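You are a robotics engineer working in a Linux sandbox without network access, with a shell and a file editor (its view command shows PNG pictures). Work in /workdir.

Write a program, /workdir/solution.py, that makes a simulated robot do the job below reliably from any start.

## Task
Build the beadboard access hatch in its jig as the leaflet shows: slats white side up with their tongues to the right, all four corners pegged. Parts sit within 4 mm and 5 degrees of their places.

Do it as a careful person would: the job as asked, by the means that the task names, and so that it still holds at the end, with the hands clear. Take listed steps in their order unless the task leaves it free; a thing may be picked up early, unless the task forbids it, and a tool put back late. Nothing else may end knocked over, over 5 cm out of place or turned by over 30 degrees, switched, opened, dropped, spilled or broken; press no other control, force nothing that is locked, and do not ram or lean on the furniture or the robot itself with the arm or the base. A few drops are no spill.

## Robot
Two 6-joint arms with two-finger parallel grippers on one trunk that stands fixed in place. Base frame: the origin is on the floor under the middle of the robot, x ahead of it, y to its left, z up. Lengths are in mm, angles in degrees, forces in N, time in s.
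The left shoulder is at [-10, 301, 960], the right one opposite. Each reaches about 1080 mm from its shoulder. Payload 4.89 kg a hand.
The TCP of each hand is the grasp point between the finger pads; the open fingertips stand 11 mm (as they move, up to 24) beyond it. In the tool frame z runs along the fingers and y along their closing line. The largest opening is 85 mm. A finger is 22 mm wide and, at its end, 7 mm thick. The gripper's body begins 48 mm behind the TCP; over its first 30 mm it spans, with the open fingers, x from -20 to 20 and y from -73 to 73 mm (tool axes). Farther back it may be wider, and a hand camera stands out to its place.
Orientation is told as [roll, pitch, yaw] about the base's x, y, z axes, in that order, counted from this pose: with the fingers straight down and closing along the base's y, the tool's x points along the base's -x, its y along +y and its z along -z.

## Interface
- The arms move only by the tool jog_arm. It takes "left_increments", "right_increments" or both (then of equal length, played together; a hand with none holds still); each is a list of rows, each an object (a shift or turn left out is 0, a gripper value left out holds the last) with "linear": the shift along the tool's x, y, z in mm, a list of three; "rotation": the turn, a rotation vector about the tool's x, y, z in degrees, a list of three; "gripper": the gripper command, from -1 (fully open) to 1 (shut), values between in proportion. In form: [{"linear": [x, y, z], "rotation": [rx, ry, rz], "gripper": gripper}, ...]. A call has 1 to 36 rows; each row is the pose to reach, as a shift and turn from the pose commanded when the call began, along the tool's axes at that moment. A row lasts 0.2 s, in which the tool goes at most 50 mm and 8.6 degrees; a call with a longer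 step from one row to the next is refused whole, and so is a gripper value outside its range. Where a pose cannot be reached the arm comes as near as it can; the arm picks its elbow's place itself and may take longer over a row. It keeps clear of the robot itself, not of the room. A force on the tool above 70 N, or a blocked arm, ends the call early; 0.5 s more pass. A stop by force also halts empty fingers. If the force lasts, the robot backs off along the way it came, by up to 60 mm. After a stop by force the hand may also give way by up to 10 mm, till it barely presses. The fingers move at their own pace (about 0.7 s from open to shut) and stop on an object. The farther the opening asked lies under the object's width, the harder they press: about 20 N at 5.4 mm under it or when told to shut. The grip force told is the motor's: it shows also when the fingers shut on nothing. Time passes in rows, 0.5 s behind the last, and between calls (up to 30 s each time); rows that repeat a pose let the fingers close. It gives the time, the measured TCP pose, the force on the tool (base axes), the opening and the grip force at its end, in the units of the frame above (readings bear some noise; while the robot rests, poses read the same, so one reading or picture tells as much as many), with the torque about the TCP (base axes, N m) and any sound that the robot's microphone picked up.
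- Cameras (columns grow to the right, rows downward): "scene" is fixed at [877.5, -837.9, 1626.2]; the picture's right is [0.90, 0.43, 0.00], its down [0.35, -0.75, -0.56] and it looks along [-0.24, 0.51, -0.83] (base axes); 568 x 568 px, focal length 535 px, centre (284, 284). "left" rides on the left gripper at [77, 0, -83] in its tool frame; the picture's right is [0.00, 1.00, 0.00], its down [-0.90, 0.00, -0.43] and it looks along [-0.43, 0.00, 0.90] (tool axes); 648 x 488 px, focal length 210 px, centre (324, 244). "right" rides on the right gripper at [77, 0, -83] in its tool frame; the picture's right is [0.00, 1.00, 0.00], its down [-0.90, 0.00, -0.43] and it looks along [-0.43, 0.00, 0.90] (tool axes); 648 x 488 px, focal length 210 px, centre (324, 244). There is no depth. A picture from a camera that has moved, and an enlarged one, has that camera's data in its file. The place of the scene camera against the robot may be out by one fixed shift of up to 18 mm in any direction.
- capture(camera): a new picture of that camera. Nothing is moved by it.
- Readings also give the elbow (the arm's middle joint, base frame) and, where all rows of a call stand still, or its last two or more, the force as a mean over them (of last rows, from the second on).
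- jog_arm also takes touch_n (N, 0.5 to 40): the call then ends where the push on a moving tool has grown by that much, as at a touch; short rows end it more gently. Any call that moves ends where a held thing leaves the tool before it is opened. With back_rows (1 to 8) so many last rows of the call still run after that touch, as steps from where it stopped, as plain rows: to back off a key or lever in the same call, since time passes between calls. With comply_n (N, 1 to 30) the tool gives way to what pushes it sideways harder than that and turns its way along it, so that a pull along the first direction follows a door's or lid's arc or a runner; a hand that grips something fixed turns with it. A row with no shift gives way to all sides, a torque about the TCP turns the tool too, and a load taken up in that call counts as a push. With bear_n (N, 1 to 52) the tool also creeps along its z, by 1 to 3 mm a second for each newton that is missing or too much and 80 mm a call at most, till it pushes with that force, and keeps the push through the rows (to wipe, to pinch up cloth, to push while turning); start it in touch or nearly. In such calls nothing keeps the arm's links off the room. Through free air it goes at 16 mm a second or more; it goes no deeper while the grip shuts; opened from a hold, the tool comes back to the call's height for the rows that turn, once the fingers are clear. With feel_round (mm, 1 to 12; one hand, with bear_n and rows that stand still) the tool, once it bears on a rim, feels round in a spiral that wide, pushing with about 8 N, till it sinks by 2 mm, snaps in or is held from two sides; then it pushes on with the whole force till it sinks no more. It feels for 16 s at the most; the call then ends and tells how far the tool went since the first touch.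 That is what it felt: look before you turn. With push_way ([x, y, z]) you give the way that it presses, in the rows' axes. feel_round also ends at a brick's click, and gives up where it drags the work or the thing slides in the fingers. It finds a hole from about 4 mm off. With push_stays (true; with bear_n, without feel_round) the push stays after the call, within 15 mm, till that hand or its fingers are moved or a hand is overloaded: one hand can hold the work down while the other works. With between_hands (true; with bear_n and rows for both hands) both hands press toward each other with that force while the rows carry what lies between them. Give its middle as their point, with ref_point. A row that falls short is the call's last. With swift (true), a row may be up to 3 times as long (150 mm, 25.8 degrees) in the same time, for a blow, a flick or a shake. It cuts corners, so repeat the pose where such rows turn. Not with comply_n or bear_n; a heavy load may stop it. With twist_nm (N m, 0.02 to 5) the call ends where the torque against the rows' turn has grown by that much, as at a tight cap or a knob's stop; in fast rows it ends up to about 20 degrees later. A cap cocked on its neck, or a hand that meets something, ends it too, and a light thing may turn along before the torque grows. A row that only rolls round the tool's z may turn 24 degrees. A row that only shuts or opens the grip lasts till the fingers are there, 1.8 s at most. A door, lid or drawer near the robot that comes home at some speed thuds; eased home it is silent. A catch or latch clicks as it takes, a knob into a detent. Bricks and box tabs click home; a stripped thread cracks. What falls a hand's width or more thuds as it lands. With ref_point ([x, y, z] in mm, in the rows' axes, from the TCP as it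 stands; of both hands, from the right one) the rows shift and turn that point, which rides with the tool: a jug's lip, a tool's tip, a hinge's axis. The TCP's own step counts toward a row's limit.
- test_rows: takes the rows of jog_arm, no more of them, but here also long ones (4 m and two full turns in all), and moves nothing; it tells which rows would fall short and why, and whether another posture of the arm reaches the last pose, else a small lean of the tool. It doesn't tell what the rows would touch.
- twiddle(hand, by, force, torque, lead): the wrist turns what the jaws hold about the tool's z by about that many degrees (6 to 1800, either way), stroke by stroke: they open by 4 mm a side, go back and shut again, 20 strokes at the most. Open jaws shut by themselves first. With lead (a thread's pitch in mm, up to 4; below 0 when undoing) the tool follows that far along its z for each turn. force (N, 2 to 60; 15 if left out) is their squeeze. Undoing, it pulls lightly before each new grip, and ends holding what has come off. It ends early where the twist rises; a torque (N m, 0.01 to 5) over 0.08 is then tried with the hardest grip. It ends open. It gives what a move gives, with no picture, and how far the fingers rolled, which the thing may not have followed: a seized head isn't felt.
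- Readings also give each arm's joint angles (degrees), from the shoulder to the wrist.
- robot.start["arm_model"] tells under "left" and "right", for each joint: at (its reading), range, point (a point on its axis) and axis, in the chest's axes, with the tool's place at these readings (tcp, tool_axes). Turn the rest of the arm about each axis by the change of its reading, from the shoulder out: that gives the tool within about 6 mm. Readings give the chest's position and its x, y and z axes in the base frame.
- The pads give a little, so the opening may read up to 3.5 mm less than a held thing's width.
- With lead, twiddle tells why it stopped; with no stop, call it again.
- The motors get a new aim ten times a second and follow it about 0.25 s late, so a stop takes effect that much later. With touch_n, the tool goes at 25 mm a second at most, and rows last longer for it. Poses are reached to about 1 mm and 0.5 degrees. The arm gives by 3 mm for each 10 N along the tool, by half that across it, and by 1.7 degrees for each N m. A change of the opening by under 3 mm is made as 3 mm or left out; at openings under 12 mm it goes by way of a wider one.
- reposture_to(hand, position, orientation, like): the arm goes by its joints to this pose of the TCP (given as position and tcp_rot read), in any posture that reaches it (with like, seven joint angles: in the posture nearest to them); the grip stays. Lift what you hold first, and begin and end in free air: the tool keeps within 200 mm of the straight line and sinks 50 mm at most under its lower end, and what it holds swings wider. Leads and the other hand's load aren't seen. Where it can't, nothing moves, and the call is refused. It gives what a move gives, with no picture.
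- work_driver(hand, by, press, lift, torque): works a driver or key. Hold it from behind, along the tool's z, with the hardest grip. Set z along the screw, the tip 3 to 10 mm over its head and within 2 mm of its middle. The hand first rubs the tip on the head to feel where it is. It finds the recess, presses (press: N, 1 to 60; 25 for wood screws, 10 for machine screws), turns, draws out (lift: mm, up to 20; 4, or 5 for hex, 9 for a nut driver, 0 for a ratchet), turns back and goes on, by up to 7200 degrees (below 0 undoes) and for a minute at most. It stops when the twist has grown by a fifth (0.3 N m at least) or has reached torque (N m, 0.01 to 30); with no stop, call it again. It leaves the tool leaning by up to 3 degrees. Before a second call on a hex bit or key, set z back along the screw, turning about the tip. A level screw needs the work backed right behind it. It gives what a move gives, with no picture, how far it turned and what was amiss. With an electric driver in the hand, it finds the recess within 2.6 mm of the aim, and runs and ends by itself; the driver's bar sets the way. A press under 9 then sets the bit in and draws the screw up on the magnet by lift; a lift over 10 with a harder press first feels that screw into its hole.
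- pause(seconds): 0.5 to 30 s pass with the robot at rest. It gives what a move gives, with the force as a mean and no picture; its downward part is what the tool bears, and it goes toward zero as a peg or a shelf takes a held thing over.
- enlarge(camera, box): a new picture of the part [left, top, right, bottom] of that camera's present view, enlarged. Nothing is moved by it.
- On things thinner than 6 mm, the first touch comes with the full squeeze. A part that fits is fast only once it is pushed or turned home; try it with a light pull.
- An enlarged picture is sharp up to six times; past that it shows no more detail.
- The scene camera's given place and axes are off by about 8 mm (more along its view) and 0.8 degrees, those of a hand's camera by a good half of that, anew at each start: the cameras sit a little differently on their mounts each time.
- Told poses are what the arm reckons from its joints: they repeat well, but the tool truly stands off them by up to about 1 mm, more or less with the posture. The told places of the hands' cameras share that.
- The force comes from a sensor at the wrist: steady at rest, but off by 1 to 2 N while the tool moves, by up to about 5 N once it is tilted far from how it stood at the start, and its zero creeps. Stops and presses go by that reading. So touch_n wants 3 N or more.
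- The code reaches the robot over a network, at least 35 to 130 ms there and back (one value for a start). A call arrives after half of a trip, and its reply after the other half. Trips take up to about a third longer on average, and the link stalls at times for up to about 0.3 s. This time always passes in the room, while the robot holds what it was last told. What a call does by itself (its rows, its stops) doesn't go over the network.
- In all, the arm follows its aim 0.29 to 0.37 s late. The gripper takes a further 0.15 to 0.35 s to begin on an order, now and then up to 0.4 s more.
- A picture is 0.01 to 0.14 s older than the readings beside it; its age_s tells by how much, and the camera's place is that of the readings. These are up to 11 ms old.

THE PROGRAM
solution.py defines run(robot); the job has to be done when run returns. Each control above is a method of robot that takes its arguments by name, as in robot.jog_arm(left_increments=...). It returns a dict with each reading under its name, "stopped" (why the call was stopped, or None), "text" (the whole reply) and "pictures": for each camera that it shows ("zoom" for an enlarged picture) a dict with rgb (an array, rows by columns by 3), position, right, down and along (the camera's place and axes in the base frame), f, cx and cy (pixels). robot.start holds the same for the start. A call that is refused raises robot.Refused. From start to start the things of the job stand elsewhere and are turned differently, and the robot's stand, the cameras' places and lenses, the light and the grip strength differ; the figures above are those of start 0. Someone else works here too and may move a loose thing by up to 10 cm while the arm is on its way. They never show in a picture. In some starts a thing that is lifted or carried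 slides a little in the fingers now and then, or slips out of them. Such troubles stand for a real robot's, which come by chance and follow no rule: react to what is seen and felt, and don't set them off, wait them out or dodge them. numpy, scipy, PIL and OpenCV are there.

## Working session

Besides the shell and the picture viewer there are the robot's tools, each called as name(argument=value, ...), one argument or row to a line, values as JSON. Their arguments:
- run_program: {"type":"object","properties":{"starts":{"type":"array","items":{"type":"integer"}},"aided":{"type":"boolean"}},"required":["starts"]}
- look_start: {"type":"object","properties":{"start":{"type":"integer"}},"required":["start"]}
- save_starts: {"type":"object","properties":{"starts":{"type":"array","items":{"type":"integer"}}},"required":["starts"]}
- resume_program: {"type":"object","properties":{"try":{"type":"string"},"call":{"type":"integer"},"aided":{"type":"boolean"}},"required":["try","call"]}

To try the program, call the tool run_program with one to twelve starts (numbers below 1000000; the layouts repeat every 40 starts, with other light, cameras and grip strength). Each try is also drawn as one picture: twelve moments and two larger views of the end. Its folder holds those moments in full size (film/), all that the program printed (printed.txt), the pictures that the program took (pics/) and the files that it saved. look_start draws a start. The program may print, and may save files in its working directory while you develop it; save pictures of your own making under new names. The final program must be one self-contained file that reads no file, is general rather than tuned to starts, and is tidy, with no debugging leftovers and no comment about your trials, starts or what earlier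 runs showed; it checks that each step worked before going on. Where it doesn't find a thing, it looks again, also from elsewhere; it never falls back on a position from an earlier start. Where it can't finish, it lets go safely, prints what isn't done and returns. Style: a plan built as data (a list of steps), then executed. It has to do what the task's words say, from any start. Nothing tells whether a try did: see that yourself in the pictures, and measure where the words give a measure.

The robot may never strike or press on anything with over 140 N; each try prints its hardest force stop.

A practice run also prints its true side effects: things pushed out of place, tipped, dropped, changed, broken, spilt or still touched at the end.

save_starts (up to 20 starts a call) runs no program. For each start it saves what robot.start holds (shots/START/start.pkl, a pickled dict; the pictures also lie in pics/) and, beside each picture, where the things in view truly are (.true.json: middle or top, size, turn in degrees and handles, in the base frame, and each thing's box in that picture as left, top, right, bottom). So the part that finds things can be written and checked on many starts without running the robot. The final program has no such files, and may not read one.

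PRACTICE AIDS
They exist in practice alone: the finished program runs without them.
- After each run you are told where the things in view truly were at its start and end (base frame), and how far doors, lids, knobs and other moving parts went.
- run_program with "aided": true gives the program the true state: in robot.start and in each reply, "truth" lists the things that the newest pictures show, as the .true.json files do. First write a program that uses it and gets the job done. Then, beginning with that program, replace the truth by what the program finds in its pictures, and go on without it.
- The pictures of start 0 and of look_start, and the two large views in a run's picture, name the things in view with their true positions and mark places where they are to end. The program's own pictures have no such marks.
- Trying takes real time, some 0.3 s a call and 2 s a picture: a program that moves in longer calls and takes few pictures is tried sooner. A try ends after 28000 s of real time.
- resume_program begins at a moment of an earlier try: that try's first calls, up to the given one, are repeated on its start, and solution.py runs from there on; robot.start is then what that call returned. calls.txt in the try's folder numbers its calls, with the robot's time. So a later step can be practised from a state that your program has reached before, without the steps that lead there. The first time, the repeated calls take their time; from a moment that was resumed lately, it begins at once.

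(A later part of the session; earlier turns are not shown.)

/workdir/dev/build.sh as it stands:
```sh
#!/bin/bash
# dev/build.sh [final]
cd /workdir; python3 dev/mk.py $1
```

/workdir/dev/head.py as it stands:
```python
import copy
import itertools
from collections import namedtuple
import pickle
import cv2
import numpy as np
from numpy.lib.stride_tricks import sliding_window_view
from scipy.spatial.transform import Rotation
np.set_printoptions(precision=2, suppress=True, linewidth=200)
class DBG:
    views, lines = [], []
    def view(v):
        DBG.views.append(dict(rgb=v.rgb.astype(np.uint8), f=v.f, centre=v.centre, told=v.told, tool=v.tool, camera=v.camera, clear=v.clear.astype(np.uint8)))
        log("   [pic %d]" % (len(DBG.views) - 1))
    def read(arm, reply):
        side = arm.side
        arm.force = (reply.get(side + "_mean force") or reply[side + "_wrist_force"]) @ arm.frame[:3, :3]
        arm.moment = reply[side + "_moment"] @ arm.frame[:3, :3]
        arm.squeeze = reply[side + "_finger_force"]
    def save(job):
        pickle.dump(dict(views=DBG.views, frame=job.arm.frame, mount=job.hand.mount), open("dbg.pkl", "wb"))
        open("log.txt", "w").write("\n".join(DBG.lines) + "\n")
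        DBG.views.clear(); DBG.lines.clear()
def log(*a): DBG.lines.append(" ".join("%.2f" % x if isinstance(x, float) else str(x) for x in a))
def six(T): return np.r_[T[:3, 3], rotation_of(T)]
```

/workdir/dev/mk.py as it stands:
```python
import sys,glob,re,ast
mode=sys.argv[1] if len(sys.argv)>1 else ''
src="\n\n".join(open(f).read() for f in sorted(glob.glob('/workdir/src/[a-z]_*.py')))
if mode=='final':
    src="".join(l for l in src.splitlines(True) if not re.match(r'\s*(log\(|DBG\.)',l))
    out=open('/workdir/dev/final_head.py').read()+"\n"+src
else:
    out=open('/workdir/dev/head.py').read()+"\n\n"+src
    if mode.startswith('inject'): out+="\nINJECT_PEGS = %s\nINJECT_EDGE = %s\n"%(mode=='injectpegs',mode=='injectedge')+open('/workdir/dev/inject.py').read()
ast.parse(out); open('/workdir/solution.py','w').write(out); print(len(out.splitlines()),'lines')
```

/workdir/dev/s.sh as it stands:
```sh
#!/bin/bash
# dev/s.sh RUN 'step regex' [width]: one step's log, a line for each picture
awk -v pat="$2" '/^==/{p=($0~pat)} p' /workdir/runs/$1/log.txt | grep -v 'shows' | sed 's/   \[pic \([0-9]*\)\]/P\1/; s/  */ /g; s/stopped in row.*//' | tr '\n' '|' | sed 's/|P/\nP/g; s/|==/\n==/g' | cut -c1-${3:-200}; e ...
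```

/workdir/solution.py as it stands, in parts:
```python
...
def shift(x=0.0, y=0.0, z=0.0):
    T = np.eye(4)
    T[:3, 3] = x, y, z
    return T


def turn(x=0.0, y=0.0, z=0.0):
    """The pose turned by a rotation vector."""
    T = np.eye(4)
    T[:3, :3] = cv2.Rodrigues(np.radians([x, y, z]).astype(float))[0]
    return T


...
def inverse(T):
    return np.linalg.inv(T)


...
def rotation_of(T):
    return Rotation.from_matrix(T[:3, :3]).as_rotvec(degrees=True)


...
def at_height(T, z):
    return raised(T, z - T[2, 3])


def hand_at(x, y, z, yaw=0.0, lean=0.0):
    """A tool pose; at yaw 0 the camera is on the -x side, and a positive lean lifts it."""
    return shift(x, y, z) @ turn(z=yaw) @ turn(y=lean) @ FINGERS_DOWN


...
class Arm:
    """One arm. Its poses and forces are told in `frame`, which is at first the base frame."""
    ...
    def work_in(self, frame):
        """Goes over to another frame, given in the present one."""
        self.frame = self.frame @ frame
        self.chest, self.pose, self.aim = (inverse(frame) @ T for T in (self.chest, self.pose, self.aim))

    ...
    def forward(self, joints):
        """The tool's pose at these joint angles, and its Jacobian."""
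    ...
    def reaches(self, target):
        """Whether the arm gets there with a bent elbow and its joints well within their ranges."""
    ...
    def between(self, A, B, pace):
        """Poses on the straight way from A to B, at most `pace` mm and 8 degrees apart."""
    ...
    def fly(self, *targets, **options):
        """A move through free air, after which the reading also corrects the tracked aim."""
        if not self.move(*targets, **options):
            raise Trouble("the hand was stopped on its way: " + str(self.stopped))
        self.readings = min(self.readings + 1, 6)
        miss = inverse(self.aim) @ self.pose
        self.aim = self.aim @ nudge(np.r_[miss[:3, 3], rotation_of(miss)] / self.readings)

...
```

```bash
cd /workdir; dev/build.sh final; dev/s.sh 023_start17 'peg the' 330 | cut -c1-330 | head -70
```

```text
1756 lines
== peg the far left corner
P100| pegs [[64.0, -172.0, 8.0], [209.0, -149.0, 8.0], [85.0, -146.0, 8.0], [296.0, -120.0, 8.0]]
P101
P102| peg read [ 208.69 -151.4 16.11] axis [-0.01 -0.16 0.99] overlap 0.86| grip plan 4.37 27 [ 208.69 -151.4 31.61 0. 0. 75. ]| grip 14.70 28.40 [ 0.03 -0.49 -0.81] [-0.36 0.05 0.52 -0. -0.1 -0.03]| INJECTED drop at [157.92 -82. 67.01 -0.06 0.01 4.26]| TROUBLE injected drop [106.91 -11.74 111.69] 0.00
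P103| pegs [[85.0, -139.0, 8.0], [296.0, -113.0, 8.0], [164.0, -86.0, 32.0]]
P104
P105| peg read [159.98 -81.4 30.27] axis [-0.56 0.81 0.17] overlap 0.89| grip plan 0.45 27 [152.43 -70.4 47.37 -57.81 30.45 113.46]| rough plan 3.92 27.21 [159.98 -81.4 51.77 0. 0. 126. ]| grip 14.70 28.40 [-0.44 -0.29 -0.15] [ 0.44 -0.38 -0.22 -0.1 -0. 0.17]| TROUBLE there is no room to put the peg down [160.62 -81.46 81.79] 14
P106| pegs [[63.0, -172.0, 8.0], [84.0, -145.0, 8.0], [296.0, -120.0, 8.0], [154.0, 23.0, 32.0]]
P107
P108| peg read [155.13 29.69 25.63] axis [0.93 0.1 0.34] overlap 0.77| grip plan 2.96 27 [168.6 31.18 42.89 -2.96 53.94 5.82]| rough plan 3.79 27.31 [155.13 29.69 44.63 0. 0. 9. ]| grip 14.70 28.80 [ 0.34 -0.39 -0.48] [-0.45 -0.21 0.14 -0.2 -0. 0.07]| TROUBLE there is no room to put the peg down [155.33 29.55 74.39] 14.70
P109| pegs [[64.0, -172.0, 8.0], [85.0, -146.0, 8.0], [296.0, -121.0, 8.0], [131.0, 20.0, 32.0]]
P110
P111| peg read [135.42 28.06 23.38] axis [0.99 0.12 0.11] overlap 0.78| grip plan 0.51 27 [148.59 29.65 40.43 -3.25 53.93 6.38]| rough plan 4.03 27.28 [135.42 28.06 44.88 0. 0. 9. ]| grip 14.70 29.00 [ 0.19 -0.33 -0.51] [-0.33 -0.31 -0.31 -0. 0.1 0.07]| TROUBLE there is no room to put the peg down [135.72 27.73 74.99] 14.70
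P112| pegs [[64.0, -172.0, 8.0], [85.0, -146.0, 8.0], [296.0, -121.0, 8.0], [177.0, 39.0, 32.0]]
P113
P114| peg read [174.91 43.81 21.87] axis [-0.91 -0.34 0.22] overlap 0.81| grip plan -0.90 27 [ 162.37 39.12 39.02 73.19 13.23 -143.64]| rough plan 2.90 33.58 [174.33 39.62 43.37 0. 0. 63. ]| grip 14.70 28.30 [ 0.16 -0.65 -0.4 ] [ 0.03 -0.02 -0.01 0.2 0. 0.17]| put down [-177.6 -163.62 1.48] -7.10
P115
P116| peg read [-176.29 -168.29 -4.49] axis [ 0.01 -0.99 0.16] overlap 0.85| grip plan 1.68 27 [-176.2 -181.61 12.61 41.95 42.22 -82.33]| rough plan 2.65 27.05 [-176.29 -168.29 14.51 0. 0. 90. ]| grip 14.70 28.50 [-0.37 -0.6 -0.67] [ 0.26 0.22 -0.48 -0.1 -0.1 0.17]| put down [-177.6 -163.62 -0.15] -4.74| TROUBLE the peg cannot b
P117| pegs [[79.0, -170.0, 8.0], [-178.0, -159.0, 8.0], [71.0, -143.0, 8.0], [-29.0, -81.0, 8.0], [-28.0, -59.0, 8.0]]
P118
P119| peg read [ 68.99 -172.87 20.09] axis [ 0.08 -0.13 0.99] overlap 0.89| grip plan 6.73 27 [ 68.99 -172.87 35.59 0. 0. 90. ]| grip 14.70 28.80 [-0.07 -0.67 -0.64] [ 0.44 -0.18 0.5 -0.1 -0.3 0.07]
P120| peg in hand [-0.06 0.39 -1.79 0.53 0.1 0. ] 0.92 14.70 [0.92 0.52 0.66 0.92 0.1 0.62]| hole [ 0.63 -0.33 -0. ] 1.00 90| at [ 0.21 -0.22 2.6 ] [-0. 0. 1.]| sunk [ 0.01 0.49 -16.8 ] 16.58 [ 0.28 -0.57 -1.1 ] False| pressed 10.00 -1.11 [-0.14 -0.28 0.7 ] True
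P121| heads [-0.57 -0.78]
== peg the far right corner
P122| pegs [[-161.0, -164.0, 8.0], [85.0, -146.0, 8.0], [296.0, -121.0, 8.0]]
P123
P124| peg read [ 84.8 -144.45 -5.98] axis [ 0.81 -0.56 0.17] overlap 0.92| grip plan -5.63 19 [ 94.16 -150.89 12.32 14.45 46.51 -32.45]| rough plan 3.10 45.16 [ 77.92 -144.45 13.02 0. 0. 90. ]| grip 14.30 28.00 [-0.21 -1.36 0.1 ] [ 2.45 -0.4 -0.17 0.2 0.7 0.27]| put down [-177.6 -163.62 4.95] 3.62
P125
P126| peg read [-188.48 -163.93 -0.76] axis [-0.21 -0.9 -0.39] overlap 0.62| grip plan -inf 0 False| rough plan 8.53 46.97 [-187.23 -156.06 18.24 0. 0. -9. ]| grip 11.20 28.10 [ 0.01 -3.13 8.11] [-0.27 -0.02 -4.95 -0.1 0. -0.23]| put down [-177.6 -163.62 -0.87] -0.28| TROUBLE the peg cannot be gripped by its head [-177.14 -156.0
P127| pegs [[-175.0, -151.0, 8.0], [-201.0, -153.0, 8.0], [-29.0, -80.0, 8.0]]
P128
P129| TROUBLE the peg is not where it was seen [-29.1 -80.74 66.19] 60.50
P130| pegs [[-174.0, -156.0, 8.0], [296.0, -121.0, 8.0]]
P131
P132| peg read [ 303.71 -123.75 -5.62] axis [ 0.05 -0.99 0.13] overlap 0.81| grip plan -5.00 27 [ 304.41 -138.79 9.03 40.9 42.83 -80.27]| rough plan 2.89 47.29 [ 305.05 -115.3 13.38 0. 0. -9. ]| grip 34.80 28.70 [ 0.06 -0.7 -0.32] [ 0.31 -0.34 0.09 0. 0.1 -0.03]| put down [-177.6 -163.62 -0.71] 5.09
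P133
P134| peg read [-174.42 -158.21 -5.66] axis [ 0.29 -0.95 0.14] overlap 0.87| grip plan 0.49 27 [-170.55 -170.94 11.42 34.29 46.27 -67.3 ]| rough plan 3.64 47.00 [-177.14 -149.84 13.34 0. 0. 18. ]| grip 34.30 29.00 [-0.11 -0.35 -0.57] [-0.13 0.15 -0.15 0.1 0.2 -0.03]| put down [-177.6 -163.62 -0.61] -4.97| TROUBLE the peg cannot 
P135| pegs [[-177.0, -159.0, 8.0], [-200.0, -153.0, 8.0], [-154.0, -137.0, 8.0], [-28.0, -84.0, 8.0]]
P136
P137| peg read [-149.18 -139.78 -7.16] axis [ 0.64 -0.76 0.1 ] overlap 0.92| grip plan -1.05 27 [-141.27 -149.17 10.51 22.17 47.65 -46.47]| rough plan 4.63 46.89 [-154.38 -132.62 14.34 0. 0. 36. ]| grip 34.80 29.20 [-0.16 -0.15 -0.67] [-0.03 0.27 0.26 0.2 0.1 -0.13]| put down [-177.6 -163.62 -1.82] 9.43
P138
P139| peg read [-178.35 -145.09 0.26] axis [-0.15 0.85 0.5 ] overlap 0.57| TROUBLE the peg is not where it was seen [-177.58 -163.3 65.69] 60.50
P140| pegs [[-178.0, -163.0, 8.0], [-201.0, -153.0, 8.0], [-181.0, -141.0, 8.0], [-29.0, -74.0, 8.0]]
P141
P142| peg read [-178.25 -144.68 -2.27] axis [-0.12 0.84 0.53] overlap 0.54| TROUBLE the peg is not where it was seen [-177.65 -163.51 66.39] 60.50
P143| pegs []
P144| pegs [[375.0, -100.0, 8.0]]
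P145
P146| TROUBLE the peg is not where it was seen [375.17 -99.16 65.59] 60.50
P147| pegs []
P148| pegs [[464.0, 74.0, 8.0]]
P149
P150| TROUBLE the peg is not where it was seen [332.69 17.73 65.99] 60.50
P151| pegs [[-210.0, -154.0, 8.0]]
P152
P153| peg read [-202.1 -151.71 -5.14] axis [ 0.01 -0.03 -1. ] overlap 0.86| grip plan -inf 0 False| rough plan 4.50 26.99 [-202.1 -151.71 16.36 0. 0. 99. ]| grip 14.70 28.60 [-0.06 0.3 -0.26] [-0.76 -0.25 0.87 -0.3 -0. 0.17]| put down [-177.6 -163.62 0.01] 9.33
P154
P155| peg read [-167.49 -162.93 -5.1 ] axis [ 0.08 -0.99 0.15] overlap 0.83| grip plan 1.06 27 [-166.4 -176.2 11.98 39.96 43.37 -78.42]| grip 14.70 28.90 [-0.73 -0.59 2.43] [ 0.15 0.09 0.37 0.09 -0.1 -0.14]| INJECTED drop at [117.17 -36.73 67.58 -10.31 26.22 40.01]| TROUBLE injected drop [147.92 -24.1 118.79] 0.00|
```

```bash
cd /workdir; grep -n -i 'force\b.*above\|over 70\|stopped' runs/023_start17/calls.txt | grep -v 'touch' | head; head -5 runs/023_start17/calls.txt | cut -c1-300; ls runs/023_start17; for r in runs/01[3-7]_* runs/02[01]_*; do awk -v r=$r '/^==/{p=($0~"peg the")} p&&/TROUBLE|rough plan/{print r, $0}' $r/log.txt 2>/dev/null; done | cut -c1-170
```

```text
1 3.2 s jog_arm
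2 4.3 s jog_arm
3 6.1 s jog_arm
4 6.2 s capture
5 10.4 s jog_arm
calls.txt
dbg.pkl
film
film.png
log.txt
pics
printed.txt
solution.py
runs/014_start42   TROUBLE the fingers met something on their way down [264.19  68.11  41.68] 0.00
runs/014_start46   rough plan 3.69 27.39 [ 172.44 -214.7    15.53    0.      0.     81.  ]
runs/014_start57   rough plan 3.29 45.35 [  80.31 -145.01   13.99    0.      0.     90.  ]
runs/014_start67   rough plan 2.56 41.44 [ 175.2  -146.14   13.28    0.      0.     90.  ]
runs/014_start67   rough plan 3.28 31.85 [-164.27  124.22   14.77    0.      0.     90.  ]
runs/014_start67   TROUBLE the peg cannot be gripped by its head [-167.88  -89.91   40.11] 25.30
runs/014_start67   TROUBLE the fingers met something on their way down [263.23  68.55  42.61] 0.00
runs/014_start67   TROUBLE the fingers met something on their way down [263.87 -68.2   42.21] 0.00
runs/014_start67   TROUBLE the fingers met something on their way down [263.87 -68.06  42.11] 0.00
runs/014_start67   TROUBLE the fingers met something on their way down [264.08 -67.99  42.31] 0.00
runs/014_start67   TROUBLE the fingers met something on their way down [264.15 -68.49  42.31] 0.00
runs/014_start67   TROUBLE the fingers met something on their way down [264.22 -68.27  42.01] 0.00
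runs/015_start107   rough plan 2.70 41.29 [ 174.4  -145.89   13.84    0.      0.     90.  ]
runs/015_start111   TROUBLE the hand was stopped on its way: stopped in row 8 (right hand): the held thing left the tool; the commanded pose is now the measured one [32.0
runs/015_start111   rough plan 3.02 42.94 [59.28 19.11 42.19  0.    0.    0.  ]
runs/015_start112   TROUBLE the peg is not where it was seen [  65.71 -171.54   66.  ] 60.50
runs/015_start97   rough plan 3.32 45.27 [  79.81 -144.99   14.37    0.      0.     90.  ]
runs/017_start123   TROUBLE the peg does not go home [217.09 120.17  87.38] 0.00
runs/017_start123   TROUBLE the peg does not go home [216.8  119.46  87.58] 0.00
runs/017_start123   TROUBLE the peg does not go home [217.09 119.74  87.38] 0.00
runs/017_start123   TROUBLE the peg does not go home [217.02 119.96  87.38] 0.00
runs/017_start123   TROUBLE the peg does not go home [216.45 119.25  88.08] 0.00
runs/017_start123   TROUBLE the peg does not go home [216.45 119.96  87.98] 0.00
runs/017_start123   TROUBLE the peg does not go home [216.73 119.25  87.98] 0.00
runs/017_start123   TROUBLE the peg does not go home [216.59 119.39  87.28] 0.00
runs/020_start123   rough plan 3.42 44.36 [ 239.12 -144.59   14.02    0.      0.     90.  ]
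```

```bash
cd /workdir; dev/s.sh 023_start2 'peg the' 420 | cut -c1-420 | grep -v '^P[0-9]*$' | sed -n '1,200p' | sed 's/| grip \([0-9.]*\) [0-9.]* \[[^]]*\] \[[^]]*\]/| g\1/; s/| peg in hand.*| sunk/| sunk/' | tail -38; echo; dev/s.sh 023_start9 'peg the (far right|near left)' 420 | grep -v '^P[0-9]*$' | sed 's/| grip \([0-9.]*\) [0-9.]* \[[^]]*\] \[[^]]*\]/| g\1/; s/| peg in hand.*| sunk/| sunk/' | head -30
```

```text
P115| peg read [-198.95 -170.07 -4.92] axis [ 0.01 -0.99 0.16] overlap 0.90| grip plan 1.25 27 [-198.8 -183.39 12.17 41.82 42.3 -82.08]| g0.00| TROUBLE the fingers did not get the peg [-198.25 -203.17 40.79] 26.70
P116| pegs [[-180.0, -167.0, 8.0]]
P117| pegs [[-189.0, -163.0, 8.0], [-24.0, 126.0, 8.0]]
P118| pegs []
P119| pegs [[-22.0, 136.0, 8.0]]
P120| pegs [[-197.0, -164.0, 8.0]]
P122| peg read [-21.69 135.55 -5.66] axis [-0.03 -0. -1. ] overlap 0.87| grip plan -inf 0 False| rough plan -5.15 27.21 [-21.07 131.6 15.84 0. 0. 99. ]| met 18.15 | TROUBLE the fingers met something beside the peg [-20.85 131.36 33.99] 26.70
P123| pegs [[-180.0, -168.0, 8.0]]
P124| pegs [[-189.0, -163.0, 8.0]]
P125| pegs []
P126| pegs [[-22.0, 136.0, 8.0]]
P127| pegs [[-197.0, -163.0, 8.0]]
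P129| peg read [-197.17 -170.33 -4.33] axis [ 0.04 -0.99 0.16] overlap 0.90| grip plan 1.85 27 [-196.65 -183.65 12.77 41.1 42.72 -80.67]| g0.00| TROUBLE the fingers did not get the peg [-195.78 -204.39 37.39] 26.70
P130| pegs [[-180.0, -167.0, 8.0]]
P131| pegs [[-189.0, -163.0, 8.0], [-24.0, 132.0, 8.0]]
P132| pegs []
P133| pegs [[-178.0, -142.0, 8.0], [-22.0, 136.0, 8.0]]
P134| pegs [[-197.0, -163.0, 8.0]]
P136| peg read [-197.55 -169.89 -5.77] axis [ 0.02 -0.99 0.11] overlap 0.92| grip plan -6.40 27 [-197.33 -183.19 10.25 37.11 37.72 -83.35]| rough plan 3.51 46.83 [-197.55 -161.02 13.23 0. 0. 0. ]| g34.90| put down [-198.96 -170.79 -1.4 ] -4.68
P138| peg read [-205.89 -169.69 -4.23] axis [-0.12 -0.98 0.15] overlap 0.90| grip plan -5.89 27 [-207.88 -186.41 8.01 45.24 40.18 -88.78]| rough plan 5.08 47.07 [-204.52 -161.03 14.77 0. 0. -9. ]| g34.40| put down [-198.96 -170.79 -0.55] -3.68| TROUBLE the peg cannot be gripped by its head [-198.25 -161.88 40.09] 44.00
P139| pegs [[-199.0, -166.0, 8.0]]
P140| pegs [[-201.0, -165.0, 8.0], [-28.0, 129.0, 8.0]]
P141| pegs [[-181.0, -167.0, 8.0]]
P142| pegs [[-190.0, -163.0, 8.0], [-24.0, 136.0, 8.0]]
P143| pegs []
P144| pegs [[-180.0, -143.0, 8.0], [-22.0, 136.0, 8.0]]
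P145| pegs [[-198.0, -164.0, 8.0]]
P147| peg read [-199.09 -170.29 -5.4 ] axis [ 0.01 -0.99 0.14] overlap 0.91| grip plan -6.60 27 [-198.9 -184.01 9.83 32.57 33.02 -84.85]| rough plan 3.73 47.21 [-200.45 -161.73 13.6 0. 0. 9. ]| g34.90| put down [-198.96 -170.79 -0.85] -4.67
P149| peg read [-198.87 -170.18 -4.48] axis [-0.14 -0.98 0.15] overlap 0.89| grip plan -6.74 27 [-201.19 -186.86 7.75 45.76 39.84 -89.81]| rough plan 3.45 47.24 [-200.16 -162.01 14.52 0. 0. 9. ]| g14.80| put down [-198.96 -170.79 -0.76] -3.87| TROUBLE the peg cannot be gripped by its head [-198.81 -162.02 40.19] 24.40
P150| pegs [[-200.0, -163.0, 8.0]]
P151| pegs [[-201.0, -162.0, 8.0], [-28.0, 128.0, 8.0]]
P152| pegs [[-184.0, -164.0, 8.0]]
P153| pegs [[-191.0, -160.0, 8.0], [-24.0, 134.0, 8.0]]
P154| pegs []
P155| pegs [[-22.0, 136.0, 8.0]]
P156| pegs [[-198.0, -160.0, 8.0]]
P158| peg read [-21.88 135.51 -5.7 ] axis [-0.04 -0. -1. ] overlap 0.88| grip plan -inf 0 False| rough plan -5.17 27.27 [-21.26 131.56 15.8 0. 0. 99. ]| met 18.18 | TROUBLE the fingers met something beside the peg [-20.92 132.14 33.99] 27.20|


== peg the far right corner
P93| pegs [[306.0, -206.0, 8.0], [294.0, -140.0, 8.0], [12.0, -132.0, 8.0]]
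P95| peg read [ 296.04 -139.93 -5.39] axis [-0.78 -0.61 0.15] overlap 0.89| grip plan -3.18 19 [ 286.34 -147.55 12.32 62.03 21.46 -130.04]| rough plan 3.92 47.04 [ 303.14 -134.76 13.61 0. 0. 126. ]| g34.70| put down [-276.06 -180.87 -0.89] -4.42
P97| peg read [-270.35 -179.39 -4.64] axis [ 0.15 -0.98 0.16] overlap 0.90| grip plan 1.53 27 [-268.28 -192.55 12.46 38. 44.43 -74.58]| g0.00| TROUBLE the fingers did not get the peg [-265.53 -212.23 61.88] 26.70
P98| pegs [[-271.0, -175.0, 8.0], [20.0, -132.0, 8.0]]
P100| peg read [ 15.15 -133.17 14.34] axis [0.01 0.02 1. ] overlap 0.91| grip plan 1.98 27 [ 15.15 -133.17 35.84 0. 0. 90. ]| g14.90| INJECTED drop at [217.25 92.11 67. 0. 0. -0.17]| TROUBLE injected drop [217.73 93.27 114.98] 0.00
P101| pegs []
P102| pegs [[305.0, -208.0, 8.0]]
P104| peg read [ 303.19 -205.82 14.96] axis [-0.01 0.01 1. ] overlap 0.89| grip plan 18.60 27 [ 303.19 -205.82 30.46 0. 0. 90. ]| g14.90
P105| sunk [ 0.45 0.09 -16.11] 16.13 [0.28 0.57 0.1 ] False| pressed 10.00 -1.32 [0.5 0.35 1.5 ] True
P106| heads [0.38 0.98]
== peg the near left corner
P107| pegs []
P108| pegs [[-258.0, -171.0, 8.0]]
P110| peg read [-270.32 -179.34 -5.21] axis [ 0.15 -0.98 0.15] overlap 0.92| grip plan 0.96 27 [-268.27 -192.49 11.88 38.04 44.41 -74.65]| g0.00| TROUBLE the fingers did not get the peg [-265.6 -212.58 60.68] 26.70
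P111| pegs []
P112| pegs [[-258.0, -171.0, 8.0]]
P113| pegs []
P114| pegs []
P115| pegs [[-267.0, -172.0, 8.0]]
P117| peg read [-270.38 -179.35 -4.66] axis [ 0.15 -0.98 0.16] overlap 0.91| grip plan 1.52 27 [-268.32 -192.51 12.44 38.01 44.42 -74.6 ]| g0.00| TROUBLE the fingers did not get the peg [-265.39 -211.66 60.88] 26.70
P118| pegs []
P119| pegs [[-259.0, -171.0, 8.0]]
P120| pegs []
P121| pegs []
P122| pegs [[-267.0, -172.0, 8.0]]
P124| peg read [-270.24 -179.46 -4.39] axis [ 0.15 -0.98 0.14] overlap 0.91| grip plan 1.76 27 [-268.21 -192.61 12.69 38.06 44.39 -74.71]| g0.00| TROUBLE the fingers did not get the peg [-265.25 -212.93 60.98] 26.70
P125| pegs []
P126| pegs [[-258.0, -171.0, 8.0]]
P127| pegs []
```

```bash
cd /workdir; grep -n 'stopped in' runs/023_start17/log.txt | cut -c1-260; dev/s.sh 023_start17 'far rail|right stile' 400 | grep -v '^P[0-9]*$' | cut -c1-400; cat runs/023_start17/calls.txt | awk '{print $4}' | sort | uniq -c
```

```text
== slide the far rail into the left stile
P28| seen [('stile', -205.0, -82.0, -11.0, 179, 2), ('rail', -177.0, 101.0, -12.0, -167, 1)]
P29| hover rail [-1.73 0.02 -0.02 -0.99 1.32 -0.28] z -12.2 slope 0.4 0.98 1.23 (0, 0, 9) [-176.98 100.82 -12.1 -1.45 -1.18 -166.8 ]| grip 44.90 28.40 [ 0.49 -0.29 0.46] [ 0.04 0.2 0.2 -0.2 0.2 0.28]
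P30| in hand [ 0.28 0.71 0.29 -0.37 -0.11 0.04] 0 gap 44.90| INJECTED drop at [-3.53 10.42 41.8 -0.19 -0.7 92.73]| TROUBLE injected drop [ 22.65 9.81 105.79] 33.20
P31| seen [('stile', -204.0, -83.0, -12.0, 179, 1), ('stile', -80.0, 5.0, -28.0, 94, 14), ('rail', -75.0, 15.0, 35.0, 95, 84)]
P32| hover None [ 0. -0. 0. 0. 0. -0.] z 35.1 slope 83.8 (0, 0, 9) [-74.83 15.01 35.1 62.92 67.6 75.59]| TROUBLE the rail is not where it was seen [-63.12 16.19 121.19] 57.20
P33| seen [('stile', -204.0, -83.0, -12.0, 179, 1), ('rail', -82.0, 7.0, -0.0, -86, 32)]
P34| hover rail [-0.85 0.49 0.07 -0.89 0.38 0.15] z -0.5 slope 32.6 0.89 1.14 (0, 0, 9) [-82.1 7.42 -0.26 -25.79 23.42 -83.18]| grip 50.80 29.30 [ 0.16 -0.25 0.03] [ 0.55 -0.49 -0.14 -0.1 -0.12 -0.08]| put down [-175.3 101.19 -0.02] -0.44
P35| seen [('rail', -174.0, 104.0, -12.0, -166, 3)]
P36| hover rail [ 1.21 1.03 0.58 -0.66 3.07 -0.75] z -11.8 slope 0.3 0.96 1.21 (0, 0, 9) [-174.17 103.66 -12.45 -4.02 -1.3 -165.99]| grip 44.90 28.70 [ 0.76 -0.14 -0.02] [-0.38 -0.14 -0.15 0. -0.2 0.28]
P37| in hand [ 0.4 0.41 -0.17 -0.22 -0.18 0.2 ] 0 gap 44.90
P38| in hand [ 1.22 -0.09 -0.11 -0.05 0.24 -0.01] 0 gap 44.90| lowered [ 0.33 -0.04 -0.27] -0.09 [ 0.85 -0.01 0.5 ] [-0.01 0.16 0.02]| slid [0. 6. 0.] True [156.63 88.55 -0.07] -0.09 [-0.66 -2.18 0. ] [-0.01 0.01 0.05]| slid [-42 0 0] True [126.99 88.55 -0.07] -0.09 [ 1.62 -0.37 -1.2 ] [0.01 0.03 0.06]
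P39| check [-0.01 -1.51 -0. ] -0.09 0.62 0.67933846
== slide the right stile onto the tenons
P89| seen [('stile', -205.0, -82.0, -11.0, 179, 2)]
P90| hover stile [ 0.2 -1.14 -0.93 -1.26 0.66 0.17] z -11.9 slope 0.6 1.00 1.25 (180, 0, 9) [-205.22 -81.51 -10.91 1.57 2.78 179.09]| grip 32.80 0.10 [-0.24 -0.8 -0.02] [ 0.11 -0.05 -0.02 0. 0. -0.05]| TROUBLE the fingers did not get the stile [-205.61 -80.52 48.49] 53.90
P91| seen [('stile', -234.0, -9.0, -12.0, 180, 1)]
P92| hover stile [-0.32 -1.39 -0.36 0.56 -0.97 0.1 ] z -12.0 slope 0.4 1.00 1.25 (180, 0, 9) [-234.46 -9.42 -11.68 -0.99 -0.64 179.5 ]| grip 45.10 28.80 [-0.12 -0.54 -0.45] [ 0.41 -0.25 -0.08 0.1 0. 0.07]
P93| in hand [-0.44 -0.56 0.03 0.12 0.03 0.12] 0 gap 45.10| INJECTED drop at [ -69.69 -4.96 41.04 0.03 -0.01 -150.14]| TROUBLE injected drop [ 11.66 -5.12 105.89] 33.70
P94| seen [('stile', -107.0, -8.0, -0.0, -152, 5)]
P95| hover stile [ 0.62 -1.58 0.44 -0.14 0.7 -0.34] z 0.3 slope 6.2 0.93 1.18 (180, 0, 9) [-106.64 -7.9 -0.07 7.46 0.73 -152.04]| grip 45.10 29.30 [ 0.53 -0.61 -0.44] [ 0.07 0.41 -0.12 0.01 -0.27 0.07]
P96| in hand [ 0.07 -1.08 0.16 0.5 0.34 0.04] 0 gap 45.10
P97| in hand [-0.01 -0.15 -0.19 -0.14 -0.11 0.01] 0 gap 45.10| lowered [0.44 0.64 0.14] 0.06 [-0.79 -1.19 1.6 ] [-0.05 -0.05 -0.07]
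P98| in hand [-0. 0.05 0.33 0.03 0.11 0.28] 0 gap 44.90| lined [257.2 -1.09 0.23] -89.87| slid on [226.51 -1.01 0.23] -90.17 [ 2.04 -0.52 -1.1 ] [ 0.19 -0.05 0.03]
P99| check [-0.77 -1.25 -0. ] -0.06 0.87 0.8249682|

    117 capture
     39 enlarge
    565 jog_arm
```

```bash
cd /workdir; dev/s.sh 023_start17 'slat into|left stile into|near rail' 600 | grep -v '^P[0-9]*$' | sed 's/ seen \[[^|]*//; s/ hover \([a-zA-Z]*\) [^|]*z \([-0-9.]*\) slope \([0-9.]*\)[^|]*/ h \1 z\2 s\3/; s/ in hand [^|]*/ ih/' | grep -v '^P[0-9]*|*$' | grep -v '^P[0-9]*| ih$' | cut -c1-330; cat runs/023_start17/printed.txt | head -3; sed -n '1,3p;$p' runs/023_start17/calls.txt
```

```text
== lay the left stile into the jig
P7| h stile z-11.7 s0.1| grip 45.10 29.20 [ 0.12 -0.14 0.53] [ 0.34 0.34 0.12 -0. -0.1 -0.1 ]
P8| ih| INJECTED drop at [22.8 -0. 41. 0. -0. 90. ]| TROUBLE injected drop [23.81 -0.24 97.59] 33.70
P10| h stile z8.2 s6.9| grip 45.50 29.00 [ 0.4 -0.14 0.65] [-0.39 0.23 -0.13 0.1 0. -0.01]| put down [-177.6 -163.62 -9.32] -0.07
P12| h stile z-11.7 s0.3| grip 44.90 29.30 [ 0.43 -0.32 0.85] [-0.16 0.4 -0.39 0.1 -0.1 -0.08]
P14| ih| lowered [0.2 0.16 4.95] -0.19 [0.5 0.21 0.2 ] [0.08 0.02 0.03]
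P15| ih| caught [ 0.19 -0.84 4.97] pitch -2.54| lowered [ 0.36 0.51 -0.03] -0.08 [-0.21 0.5 0.9 ] [-0.12 -0.01 0. ]| slid [-6 0 0] True [21.49 1.48 0.46] 89.90 [ 0.92 0.06 -0.6 ] [-0.03 -0.03 0.02]
P16| check [-0.71 0.99 0. ] -0.04 1.00 0.6321493
== slide the near rail into the left stile
P18| h rail z-12.1 s0.7| grip 44.90 29.30 [ 0.3 -0.12 0.99] [ 0.1 0.42 0.12 -0.1 -0.1 -0.07]
P19| ih| INJECTED drop at [156. -87.1 33. 0. -0. 180. ]| TROUBLE injected drop [155.51 -88.68 97.49] 33.20
P21| h rail z3.9 s10.0| grip 45.10 28.20 [ 0.4 -0.49 1.91] [-0.16 -0.29 -1.27 -0.1 0.01 0.11]| put down [-186.86 -15.46 -8.31] -2.13
P23| h rail z-12.2 s0.3| grip 44.90 29.10 [ 0.24 -0.38 0.44] [-0.21 0.03 -0.55 0. 0. 0.1 ]
P25| ih| lowered [ 1.26 -0.99 9.84] -0.25 [-0.28 0.29 0.3 ] [-0.01 -0.05 0.03]
P26| ih| caught [ 0.12 -1.16 10.01] pitch -0.14| lowered [-0.08 -0.1 0.11] -0.17 [0.71 0.13 0.7 ] [0. 0. 0.05]| slid [ 0. -6. 0.] True [156.18 -87.55 0.22] 179.83 [0.44 1.55 0.3 ] [-0.01 -0.11 -0.01]| slid [-42 0 0] True [123.65 -87.3 0.41] 179.73 [1.13 0.13 0.4 ] [ 0.06 -0. -0.03]
P27| check [-1.14 -1.28 -0. ] -0.08 1.00 0.8052001
== slide the first slat into the grooves
P41| h slat z-1.5 s0.8| grip 47.30 28.80 [ 0.18 -0.48 -0.08] [-0.58 1.9 0.17 -0.1 -0. 0.18]
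P42| ih| INJECTED drop at [259.16 -53.4 45.87 2.92 -2.07 120.01]| TROUBLE injected drop [248.78 -28.6 96.29] 35.20
P44| h slat z-0.2 s0.3| grip 47.30 29.00 [-0.15 -0.25 0.11] [ 0.14 0.21 -0.17 -0.2 -0.1 0.05]
P46| ih| lowered [-0.57 0.2 -0.03] 0.03 [0.28 0.14 0.8 ] [-0.08 0.05 0.04]| level -0.10 -1.31| slid [-160. 0. 0.] False [80.74 -1.06 7.17] 90.03 [ 6.75 2.68 -0.1 ] [0.16 0.03 0.01]
P47| check [22.51 0. -0. ] 0.03 1.00 0.2631361| push [90.62 0.23 8.89] [ 2.12 -0.31 -0.7 ] True
P48| check [-0.39 -0. 0. ] -0.07 1.00 0.2764716
== slide the second slat into the grooves
P49|| drawing 0 89.92 (0, -40) -2.42 [-0.21 0.07 0.5 ]| pressed -2.42 [ 0.14 -0. 2.7 ]| drawn [ 0.08 -39.47 -2.42] [-0.2 0.92 1.8 ] None
P51| h slat z-2.0 s0.8| grip 47.30 28.80 [ 0.01 -0.05 0.06] [-0.27 -0.65 0.13 -0.2 -0.1 0.26]
P52| ih| INJECTED drop at [279.48 -82.63 43.1 0.63 -0.49 150.25]| TROUBLE injected drop [269.47 -61.65 95.89] 35.20
P54| h slat z1.6 s1.5| grip 47.30 28.60 [ 0.22 -0.16 0.36] [-0.34 -0.15 -0.66 0. 0. 0.03]
P56| ih| lowered [0.38 0.05 0.1 ] -0.14 [0.35 0.07 0.1 ] [0.08 0.01 0.03]| level 0.20 -1.25| slid [-117.8 0. 0. ] False [121.21 -1.01 7.1 ] 89.96 [ 0.35 -0.5 0.1 ] [0.08 0.05 0.03]
P57| check [19.14 -1.01 0. ] 0.02 1.00 0.23817211| push [132.47 0.25 9.39] [ 1.48 -0.23 -0.2 ] True
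P58| check [-0.21 -0.01 0. ] -0.07 1.00 0.32279664
== slide the third slat into the grooves
P59|| drawing 20 -89.97 (0, -120) -1.79 [-0.08 -0.64 2.1 ]| pressed -1.79 [-0.43 -0.84 4.2 ]| drawn [ -0.87 -119.82 -1.79] [0.51 1.2 5.4 ] None
P61| h slat z-1.6 s0.8| grip 47.30 28.90 [0.45 0.08 0.2 ] [ 0.01 0.47 -0.19 -0.2 -0.1 0.07]
P62| ih| INJECTED drop at [273.92 -73.72 43.36 1.39 -0.94 142.54]| TROUBLE injected drop [264.4 -53.18 95.69] 35.20
P64| h slat z1.4 s4.1| grip 47.50 28.60 [ 0.88 0.75 -0.13] [ 0.25 -0.46 0.39 0.1 0.09 0.18]
P66| ih| lowered [0.4 0.61 2.66] -0.20 [0.57 0.13 0.8 ] [-0.01 0.06 0.03]
P67| ih| caught [0.48 0.73 2.54] pitch -0.11| lowered [ 0.12 -0.33 2.64] -0.20 [1.06 0.2 1.1 ] [-0.03 0.12 0.04]
P68| ih| caught [ 0.21 -0.28 2.53] pitch 0.09| lowered [-0.06 0.28 2.43] -0.15 [ 0.64 -0.08 1. ] [0.01 0.08 0.04]
P69| ih| caught [-0.09 0.29 2.46] pitch 0.13| lowered [0.34 0.42 2.46] -0.15 [ 0.27 -0.71 0.7 ] [0.04 0.06 0.04]
P70| ih| caught [0.35 0.46 2.44] pitch 0.27| lowered [0.46 0.16 2.34] 0.00 [0.57 0.13 0.7 ] [-0.01 0.09 0.02]
P71| ih| caught [0.55 0.11 2.25] pitch 0.11| lowered [-0.11 0.18 2.45] -0.05 [ 0.63 -0.5 0.7 ] [0.04 0.09 0.02]
P72| ih| caught [-0.25 0.09 2.62] pitch -0.06| put down [ 449.54 -125.01 -1.53] -0.44| push [240.66 -86.76 9.49] [ 0.77 -0.93 1.1 ] True| push [241.71 87.24 11.09] [0.35 0.07 0.6 ] True| push [184.71 -55.1 20.69] [ 0.3 1.84 -0.8 ] True| push [184.99 54.19 19.59] [-0.59 -1.69 -0.5 ] True| TROUBLE the slat does not go down into th
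P74| h slat z-1.5 s0.7| grip 47.30 28.60 [ 0.09 -0.16 0.41] [ 0.13 0.27 -0.19 0. 0. -0.06]
P76| ih| lowered [-0.44 0.46 0.37] -0.15 [-0.36 -0.92 0.9 ] [ 0.04 -0.03 0. ]| level 0.40 -1.22| slid [-75.6 0. 0. ] False [163.34 -1.48 7.47] 89.85 [ 0.01 0.57 -0.3 ] [ 0.08 -0.04 0.02]
P77| check [18.94 -1.48 0. ] 0.12 1.00 0.20868796| push [174.91 -0.13 9.39] [ 2.19 -0.52 -1. ] True
P78| check [ 0.18 -1.48 -0. ] -0.05 1.00 0.33432043
== slide the fourth slat into the grooves
P79|| drawing 40 -89.61 (0, -200) -2.64 [-0.64 -0.49 3.3 ]| pressed -2.64 [-0.71 -0.56 5.6 ]| drawn [ -0.8 -199.71 -2.54] [-1.75 1.36 5.4 ] None
P81| h slat z-1.6 s0.7| grip 47.30 28.60 [-0.08 -0.73 0.04] [ 0.21 -0.35 0.38 0.2 0.1 -0.11]
P82| ih| INJECTED drop at [273.26 -68.53 43.6 1.28 -0.15 151.35]| TROUBLE injected drop [265.49 -51.28 94.89] 35.20
P84| h slat z-0.0 s0.4| grip 47.30 29.20 [-0.3 -0.87 0.08] [-0.3 -0.1 -0.59 0.2 -0.1 0.19]
P86| ih| lowered [-0.06 0.01 0.36] 0.21 [ 0.06 -0.78 0. ] [0.16 0.01 0.03]| level -0.20 -1.22| slid [-33.4 0. 0. ] False [204.92 -1.46 7.16] 90.21 [ 0.42 -0.57 -0.9 ] [0.1 0.06 0.02]
P87| check [18.58 -0. 0. ] 0.06 1.00 0.20047498| push [217.44 -0.5 9.09] [ 1.91 -0.23 -0.6 ] True
P88| check [ 0.09 0.01 -0. ] -0.06 1.00 0.28033304|

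Trouble with 'lay the left stile into the jig': injected drop
Trouble with 'slide the near rail into the left stile': injected drop
Trouble with 'slide the far rail into the left stile': injected drop
1 3.2 s jog_arm
2 4.3 s jog_arm
3 6.1 s jog_arm
721 1571.0 s jog_arm
```

```bash
cd /workdir; python3 - <<'EOF'
p='/workdir/dev/head.py'; s=open(p).read()
s=s.replace('''        arm.squeeze = reply[side + "_finger_force"]
''','''        arm.squeeze = reply[side + "_finger_force"]
        if reply["stopped"] and "touch" not in reply["stopped"] and "left the tool" not in reply["stopped"]:
            log("  STOP", reply["stopped"][:200], arm.pose[:3, 3])
''')
open(p,'w').write(s)
EOF
dev/build.sh; cat >> solution.py <<'EOF'


def ik(self, target):
    joints = np.array(self.model["at"], float)
    for _ in range(40):
        T, J = self.forward(joints)
        miss = np.r_[target[:3, 3] - T[:3, 3], rotation_of(target @ inverse(T))]
        if np.abs(miss).max() < 0.3:
            break
        step = np.linalg.solve(J.T @ J + 0.002 * np.eye(len(joints)), J.T @ miss)
        joints += step * min(1.0, 25 / np.abs(step).max())
        joints[3] = max(joints[3], 8.0)
    return joints


def run(robot):
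    arm = Arm(robot, "right")
    arm.work_in(shift(668, -74, 752) @ turn(z=-45))
    arm.fly(hand_at(-100, -80, 150, 90))
    out = []
    for x in (-280, -240, -200, -160, -120, -60, 0, 125):
        for y in (-185, -140, -90, -10):
            for yaw, lean in ((90, 54), (60, 54), (120, 54), (-90, 0), (-90, 30), (0, 0), (180, 0)):
                T = hand_at(x, y, 12, yaw, lean)
                way = [at_height(T, 100), T]
                rows = []
                for P in arm.between(arm.aim, way[0], 200) + [T]:
                    step = inverse(arm.aim) @ P
                    rows.append({"linear": step[:3, 3].tolist(), "rotation": rotation_of(step).tolist()})
                try:
                    r = robot.test_rows(right_increments=rows)
                except robot.Refused as e:
                    r = {"text": "REFUSED " + str(e)}
                out.append((x, y, yaw, lean, arm.reaches(T), ik(arm, T), {k: v for k, v in r.items() if k != "pictures"}))
    pickle.dump(out, open("reach.pkl", "wb"))
    print(out[0][-1], arm.model["range"])
EOF
```

```text
1809 lines
```

run_program(
  starts=[2],
  aided=true,
)

```text
start 2: the program ran to its end; ended at 25 s after 225 calls; force stops 0; side effects: none; picture: runs/024_start2/film.png
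truly, at the start (base frame, mm): grooved stile middle [407.0, -55.0, 752.0], turned 42.0 degrees; tenoned rail middle [565.0, 37.0, 752.0], turned -44.0 degrees; grooved stile middle [481.0, -14.0, 752.0], turned 45.0 degrees; tenoned rail middle [590.0, 136.0, 752.0], turned 143.0 degrees; beadboard slat middle [783.0, -458.0, 751.0], turned 38.0 degrees; button peg middle [595.0, -247.0, 762.0], turned -45.0 degrees; beadboard slat middle [931.0, -447.0, 755.0], turned 45.0 degrees; button peg middle [634.0, -255.0, 757.0], turned 71.0 degrees; beadboard slat middle [986.0, -393.0, 755.0], turned 45.0 degrees; button peg middle [537.0, -253.0, 757.0], turned 14.0 degrees; beadboard slat middle [1077.0, -303.0, 751.0], turned 44.0 degrees; button peg middle [583.0, -297.0, 757.0], turned -33.0 degrees; leaflet middle [865.0, 75.0, 873.0], turned -45.0 degrees
truly, at the end (base frame, mm): grooved stile middle [407.0, -55.0, 752.0], turned 42.0 degrees; tenoned rail middle [565.0, 37.0, 752.0], turned -44.0 degrees; grooved stile middle [481.0, -14.0, 752.0], turned 45.0 degrees; tenoned rail middle [590.0, 136.0, 752.0], turned 143.0 degrees; beadboard slat middle [783.0, -458.0, 751.0], turned 38.0 degrees; button peg middle [595.0, -247.0, 762.0], turned -45.0 degrees; beadboard slat middle [931.0, -447.0, 755.0], turned 45.0 degrees; button peg middle [634.0, -255.0, 757.0], turned 71.0 degrees; beadboard slat middle [986.0, -393.0, 755.0], turned 45.0 degrees; button peg middle [537.0, -253.0, 757.0], turned 14.0 degrees; beadboard slat middle [1077.0, -303.0, 751.0], turned 44.0 degrees; button peg middle [583.0, -297.0, 757.0], turned -33.0 degrees; leaflet middle [865.0, 75.0, 873.0], turned -45.0 degrees
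{'stopped': None, 'text': 'right hand would fall short: row 4, 5, 6, 7, 8 (row 4: the arm would meet the other arm; short by 32.0 mm and 8.0 degrees; another posture of the arm reaches the last pose)', 'right hand would fall short': 'row 4, 5, 6, 7, 8 (row 4: the arm would meet the other arm; short by 32.0 mm and 8.0 degrees; another posture of the arm reaches the last pose)', 'truth': [{'name': 'grooved stile', 'centre': [407.0, -55.0, 752.0], 'size': [45.0, 220.0, 24.0], 'yaw': 42.0, 'tilt': 0, 'foot_top_z': [740.0, 764.0]}, {'name': 'tenoned rail', 'centre': [565.0, 37.0, 752.0], 'size': [212.0, 45.0, 24.0], 'yaw': -44.0, 'tilt': 0, 'foot_top_z': [740.0, 764.0]}, {'name': 'grooved stile', 'centre': [481.0, -14.0, 752.0], 'size': [45.0, 220.0, 24.0], 'yaw': 45.0, 'tilt': 0, 'foot_top_z': [740.0, 764.0]}, {'name': 'tenoned rail', 'centre': [590.0, 136.0, 752.0], 'size': [212.0, 45.0, 24.0], 'yaw': 143.0, 'tilt': 0, 'foot_top_z': [740.0, 764.0]}, {'name': 'beadboard slat', 'centre': [783.0, -458.0, 751.0], 'size': [47.0, 145.0, 10.0], 'yaw': 38.0, 'tilt': 5, 'foot_top_z': [740.0, 762.0]}, {'name': 'button peg', 'centre': [595.0, -247.0, 762.0], 'size': [15.0, 15.0, 34.0], 'yaw': -45.0, 'tilt': 0, 'foot_top_z': [745.0, 779.0]}, {'name': 'beadboard slat', 'centre': [931.0, -447.0, 755.0], 'size': [47.0, 145.0, 10.0], 'yaw': 45.0, 'tilt': 0, 'foot_top_z': [750.0, 760.0]}, {'name': 'button peg', 'centre': [634.0, -255.0, 757.0], 'size': [15.0, 15.0, 34.0], 'yaw': 71.0, 'tilt': 0, 'foot_top_z': [740.0, 774.0]}, {'name': 'beadboard slat', 'centre': [986.0, -393.0, 755.0], 'size': [47.0, 145.0, 10.0], 'yaw': 45.0, 'tilt': 0, 'foot_top_z': [750.0, 760.0]}, {'name': 'button peg', 'centre': [537.0, -253.0, 757.0], 'size': [15.0, 15.0, 34.0], 'yaw': 14.0, 'tilt': 0, 'foot_top_z': [740.0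, 774.0]}, {'name': 'beadboard slat', 'centre': [1077.0, -303.0, 751.0], 'size': [47.0, 145.0, 10.0], 'yaw': 44.0, 'tilt': 19, 'foot_top_z': [738.0, 764.0]}, {'name': 'button peg', 'centre': [583.0, -297.0, 757.0], 'size': [15.0, 15.0, 34.0], 'yaw': -33.0, 'tilt': 0, 'foot_top_z': [740.0, 774.0]}, {'name': 'leaflet', 'centre': [865.0, 75.0, 873.0], 'size': [420.0, 193.0, 265.0], 'yaw': -45.0, 'tilt': 0, 'foot_top_z': [740.0, 1005.0]}]} [[-170.0, 170.0], [-95.0, 112.0], [0.0, 0.0], [2.0, 164.0], [-66.0, 273.0], [-170.0, 170.0], [-175.0, 175.0]]
```

```bash
cd /workdir; python3 - <<'EOF'
s=open('solution.py').read()
s=s.replace('''    arm = Arm(robot, "right")
    arm.work_in(shift(668''','''    other = Arm(robot, "left")
    other.fly(at_height(other.aim, max(1100.0, other.aim[2, 3])), hand_at(300, 520, 1150))
    arm = Arm(robot, "right")
    arm.fly(at_height(arm.aim, 1060))
    arm.work_in(shift(668''').replace('print(out[0][-1], arm.model["range"])','pass')
open('solution.py','w').write(s)
EOF
```

```text
(no output)
```

run_program(
  starts=[2],
  aided=true,
)

```text
start 2: the program ran to its end; ended at 30 s after 227 calls; force stops 0; side effects: none; picture: runs/025_start2/film.png
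truly, at the start (base frame, mm): grooved stile middle [407.0, -55.0, 752.0], turned 42.0 degrees; tenoned rail middle [565.0, 37.0, 752.0], turned -44.0 degrees; grooved stile middle [481.0, -14.0, 752.0], turned 45.0 degrees; tenoned rail middle [590.0, 136.0, 752.0], turned 143.0 degrees; beadboard slat middle [783.0, -458.0, 751.0], turned 38.0 degrees; button peg middle [595.0, -247.0, 762.0], turned -45.0 degrees; beadboard slat middle [931.0, -447.0, 755.0], turned 45.0 degrees; button peg middle [634.0, -255.0, 757.0], turned 71.0 degrees; beadboard slat middle [986.0, -393.0, 755.0], turned 45.0 degrees; button peg middle [537.0, -253.0, 757.0], turned 14.0 degrees; beadboard slat middle [1077.0, -303.0, 751.0], turned 44.0 degrees; button peg middle [583.0, -297.0, 757.0], turned -33.0 degrees; leaflet middle [865.0, 75.0, 873.0], turned -45.0 degrees
truly, at the end (base frame, mm): grooved stile middle [407.0, -55.0, 752.0], turned 42.0 degrees; tenoned rail middle [565.0, 37.0, 752.0], turned -44.0 degrees; grooved stile middle [481.0, -14.0, 752.0], turned 45.0 degrees; tenoned rail middle [590.0, 136.0, 752.0], turned 143.0 degrees; beadboard slat middle [783.0, -458.0, 751.0], turned 38.0 degrees; button peg middle [595.0, -247.0, 762.0], turned -45.0 degrees; beadboard slat middle [931.0, -447.0, 755.0], turned 45.0 degrees; button peg middle [634.0, -255.0, 757.0], turned 71.0 degrees; beadboard slat middle [986.0, -393.0, 755.0], turned 45.0 degrees; button peg middle [537.0, -253.0, 757.0], turned 14.0 degrees; beadboard slat middle [1077.0, -303.0, 751.0], turned 44.0 degrees; button peg middle [583.0, -297.0, 757.0], turned -33.0 degrees; leaflet middle [865.0, 75.0, 873.0], turned -45.0 degrees
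```

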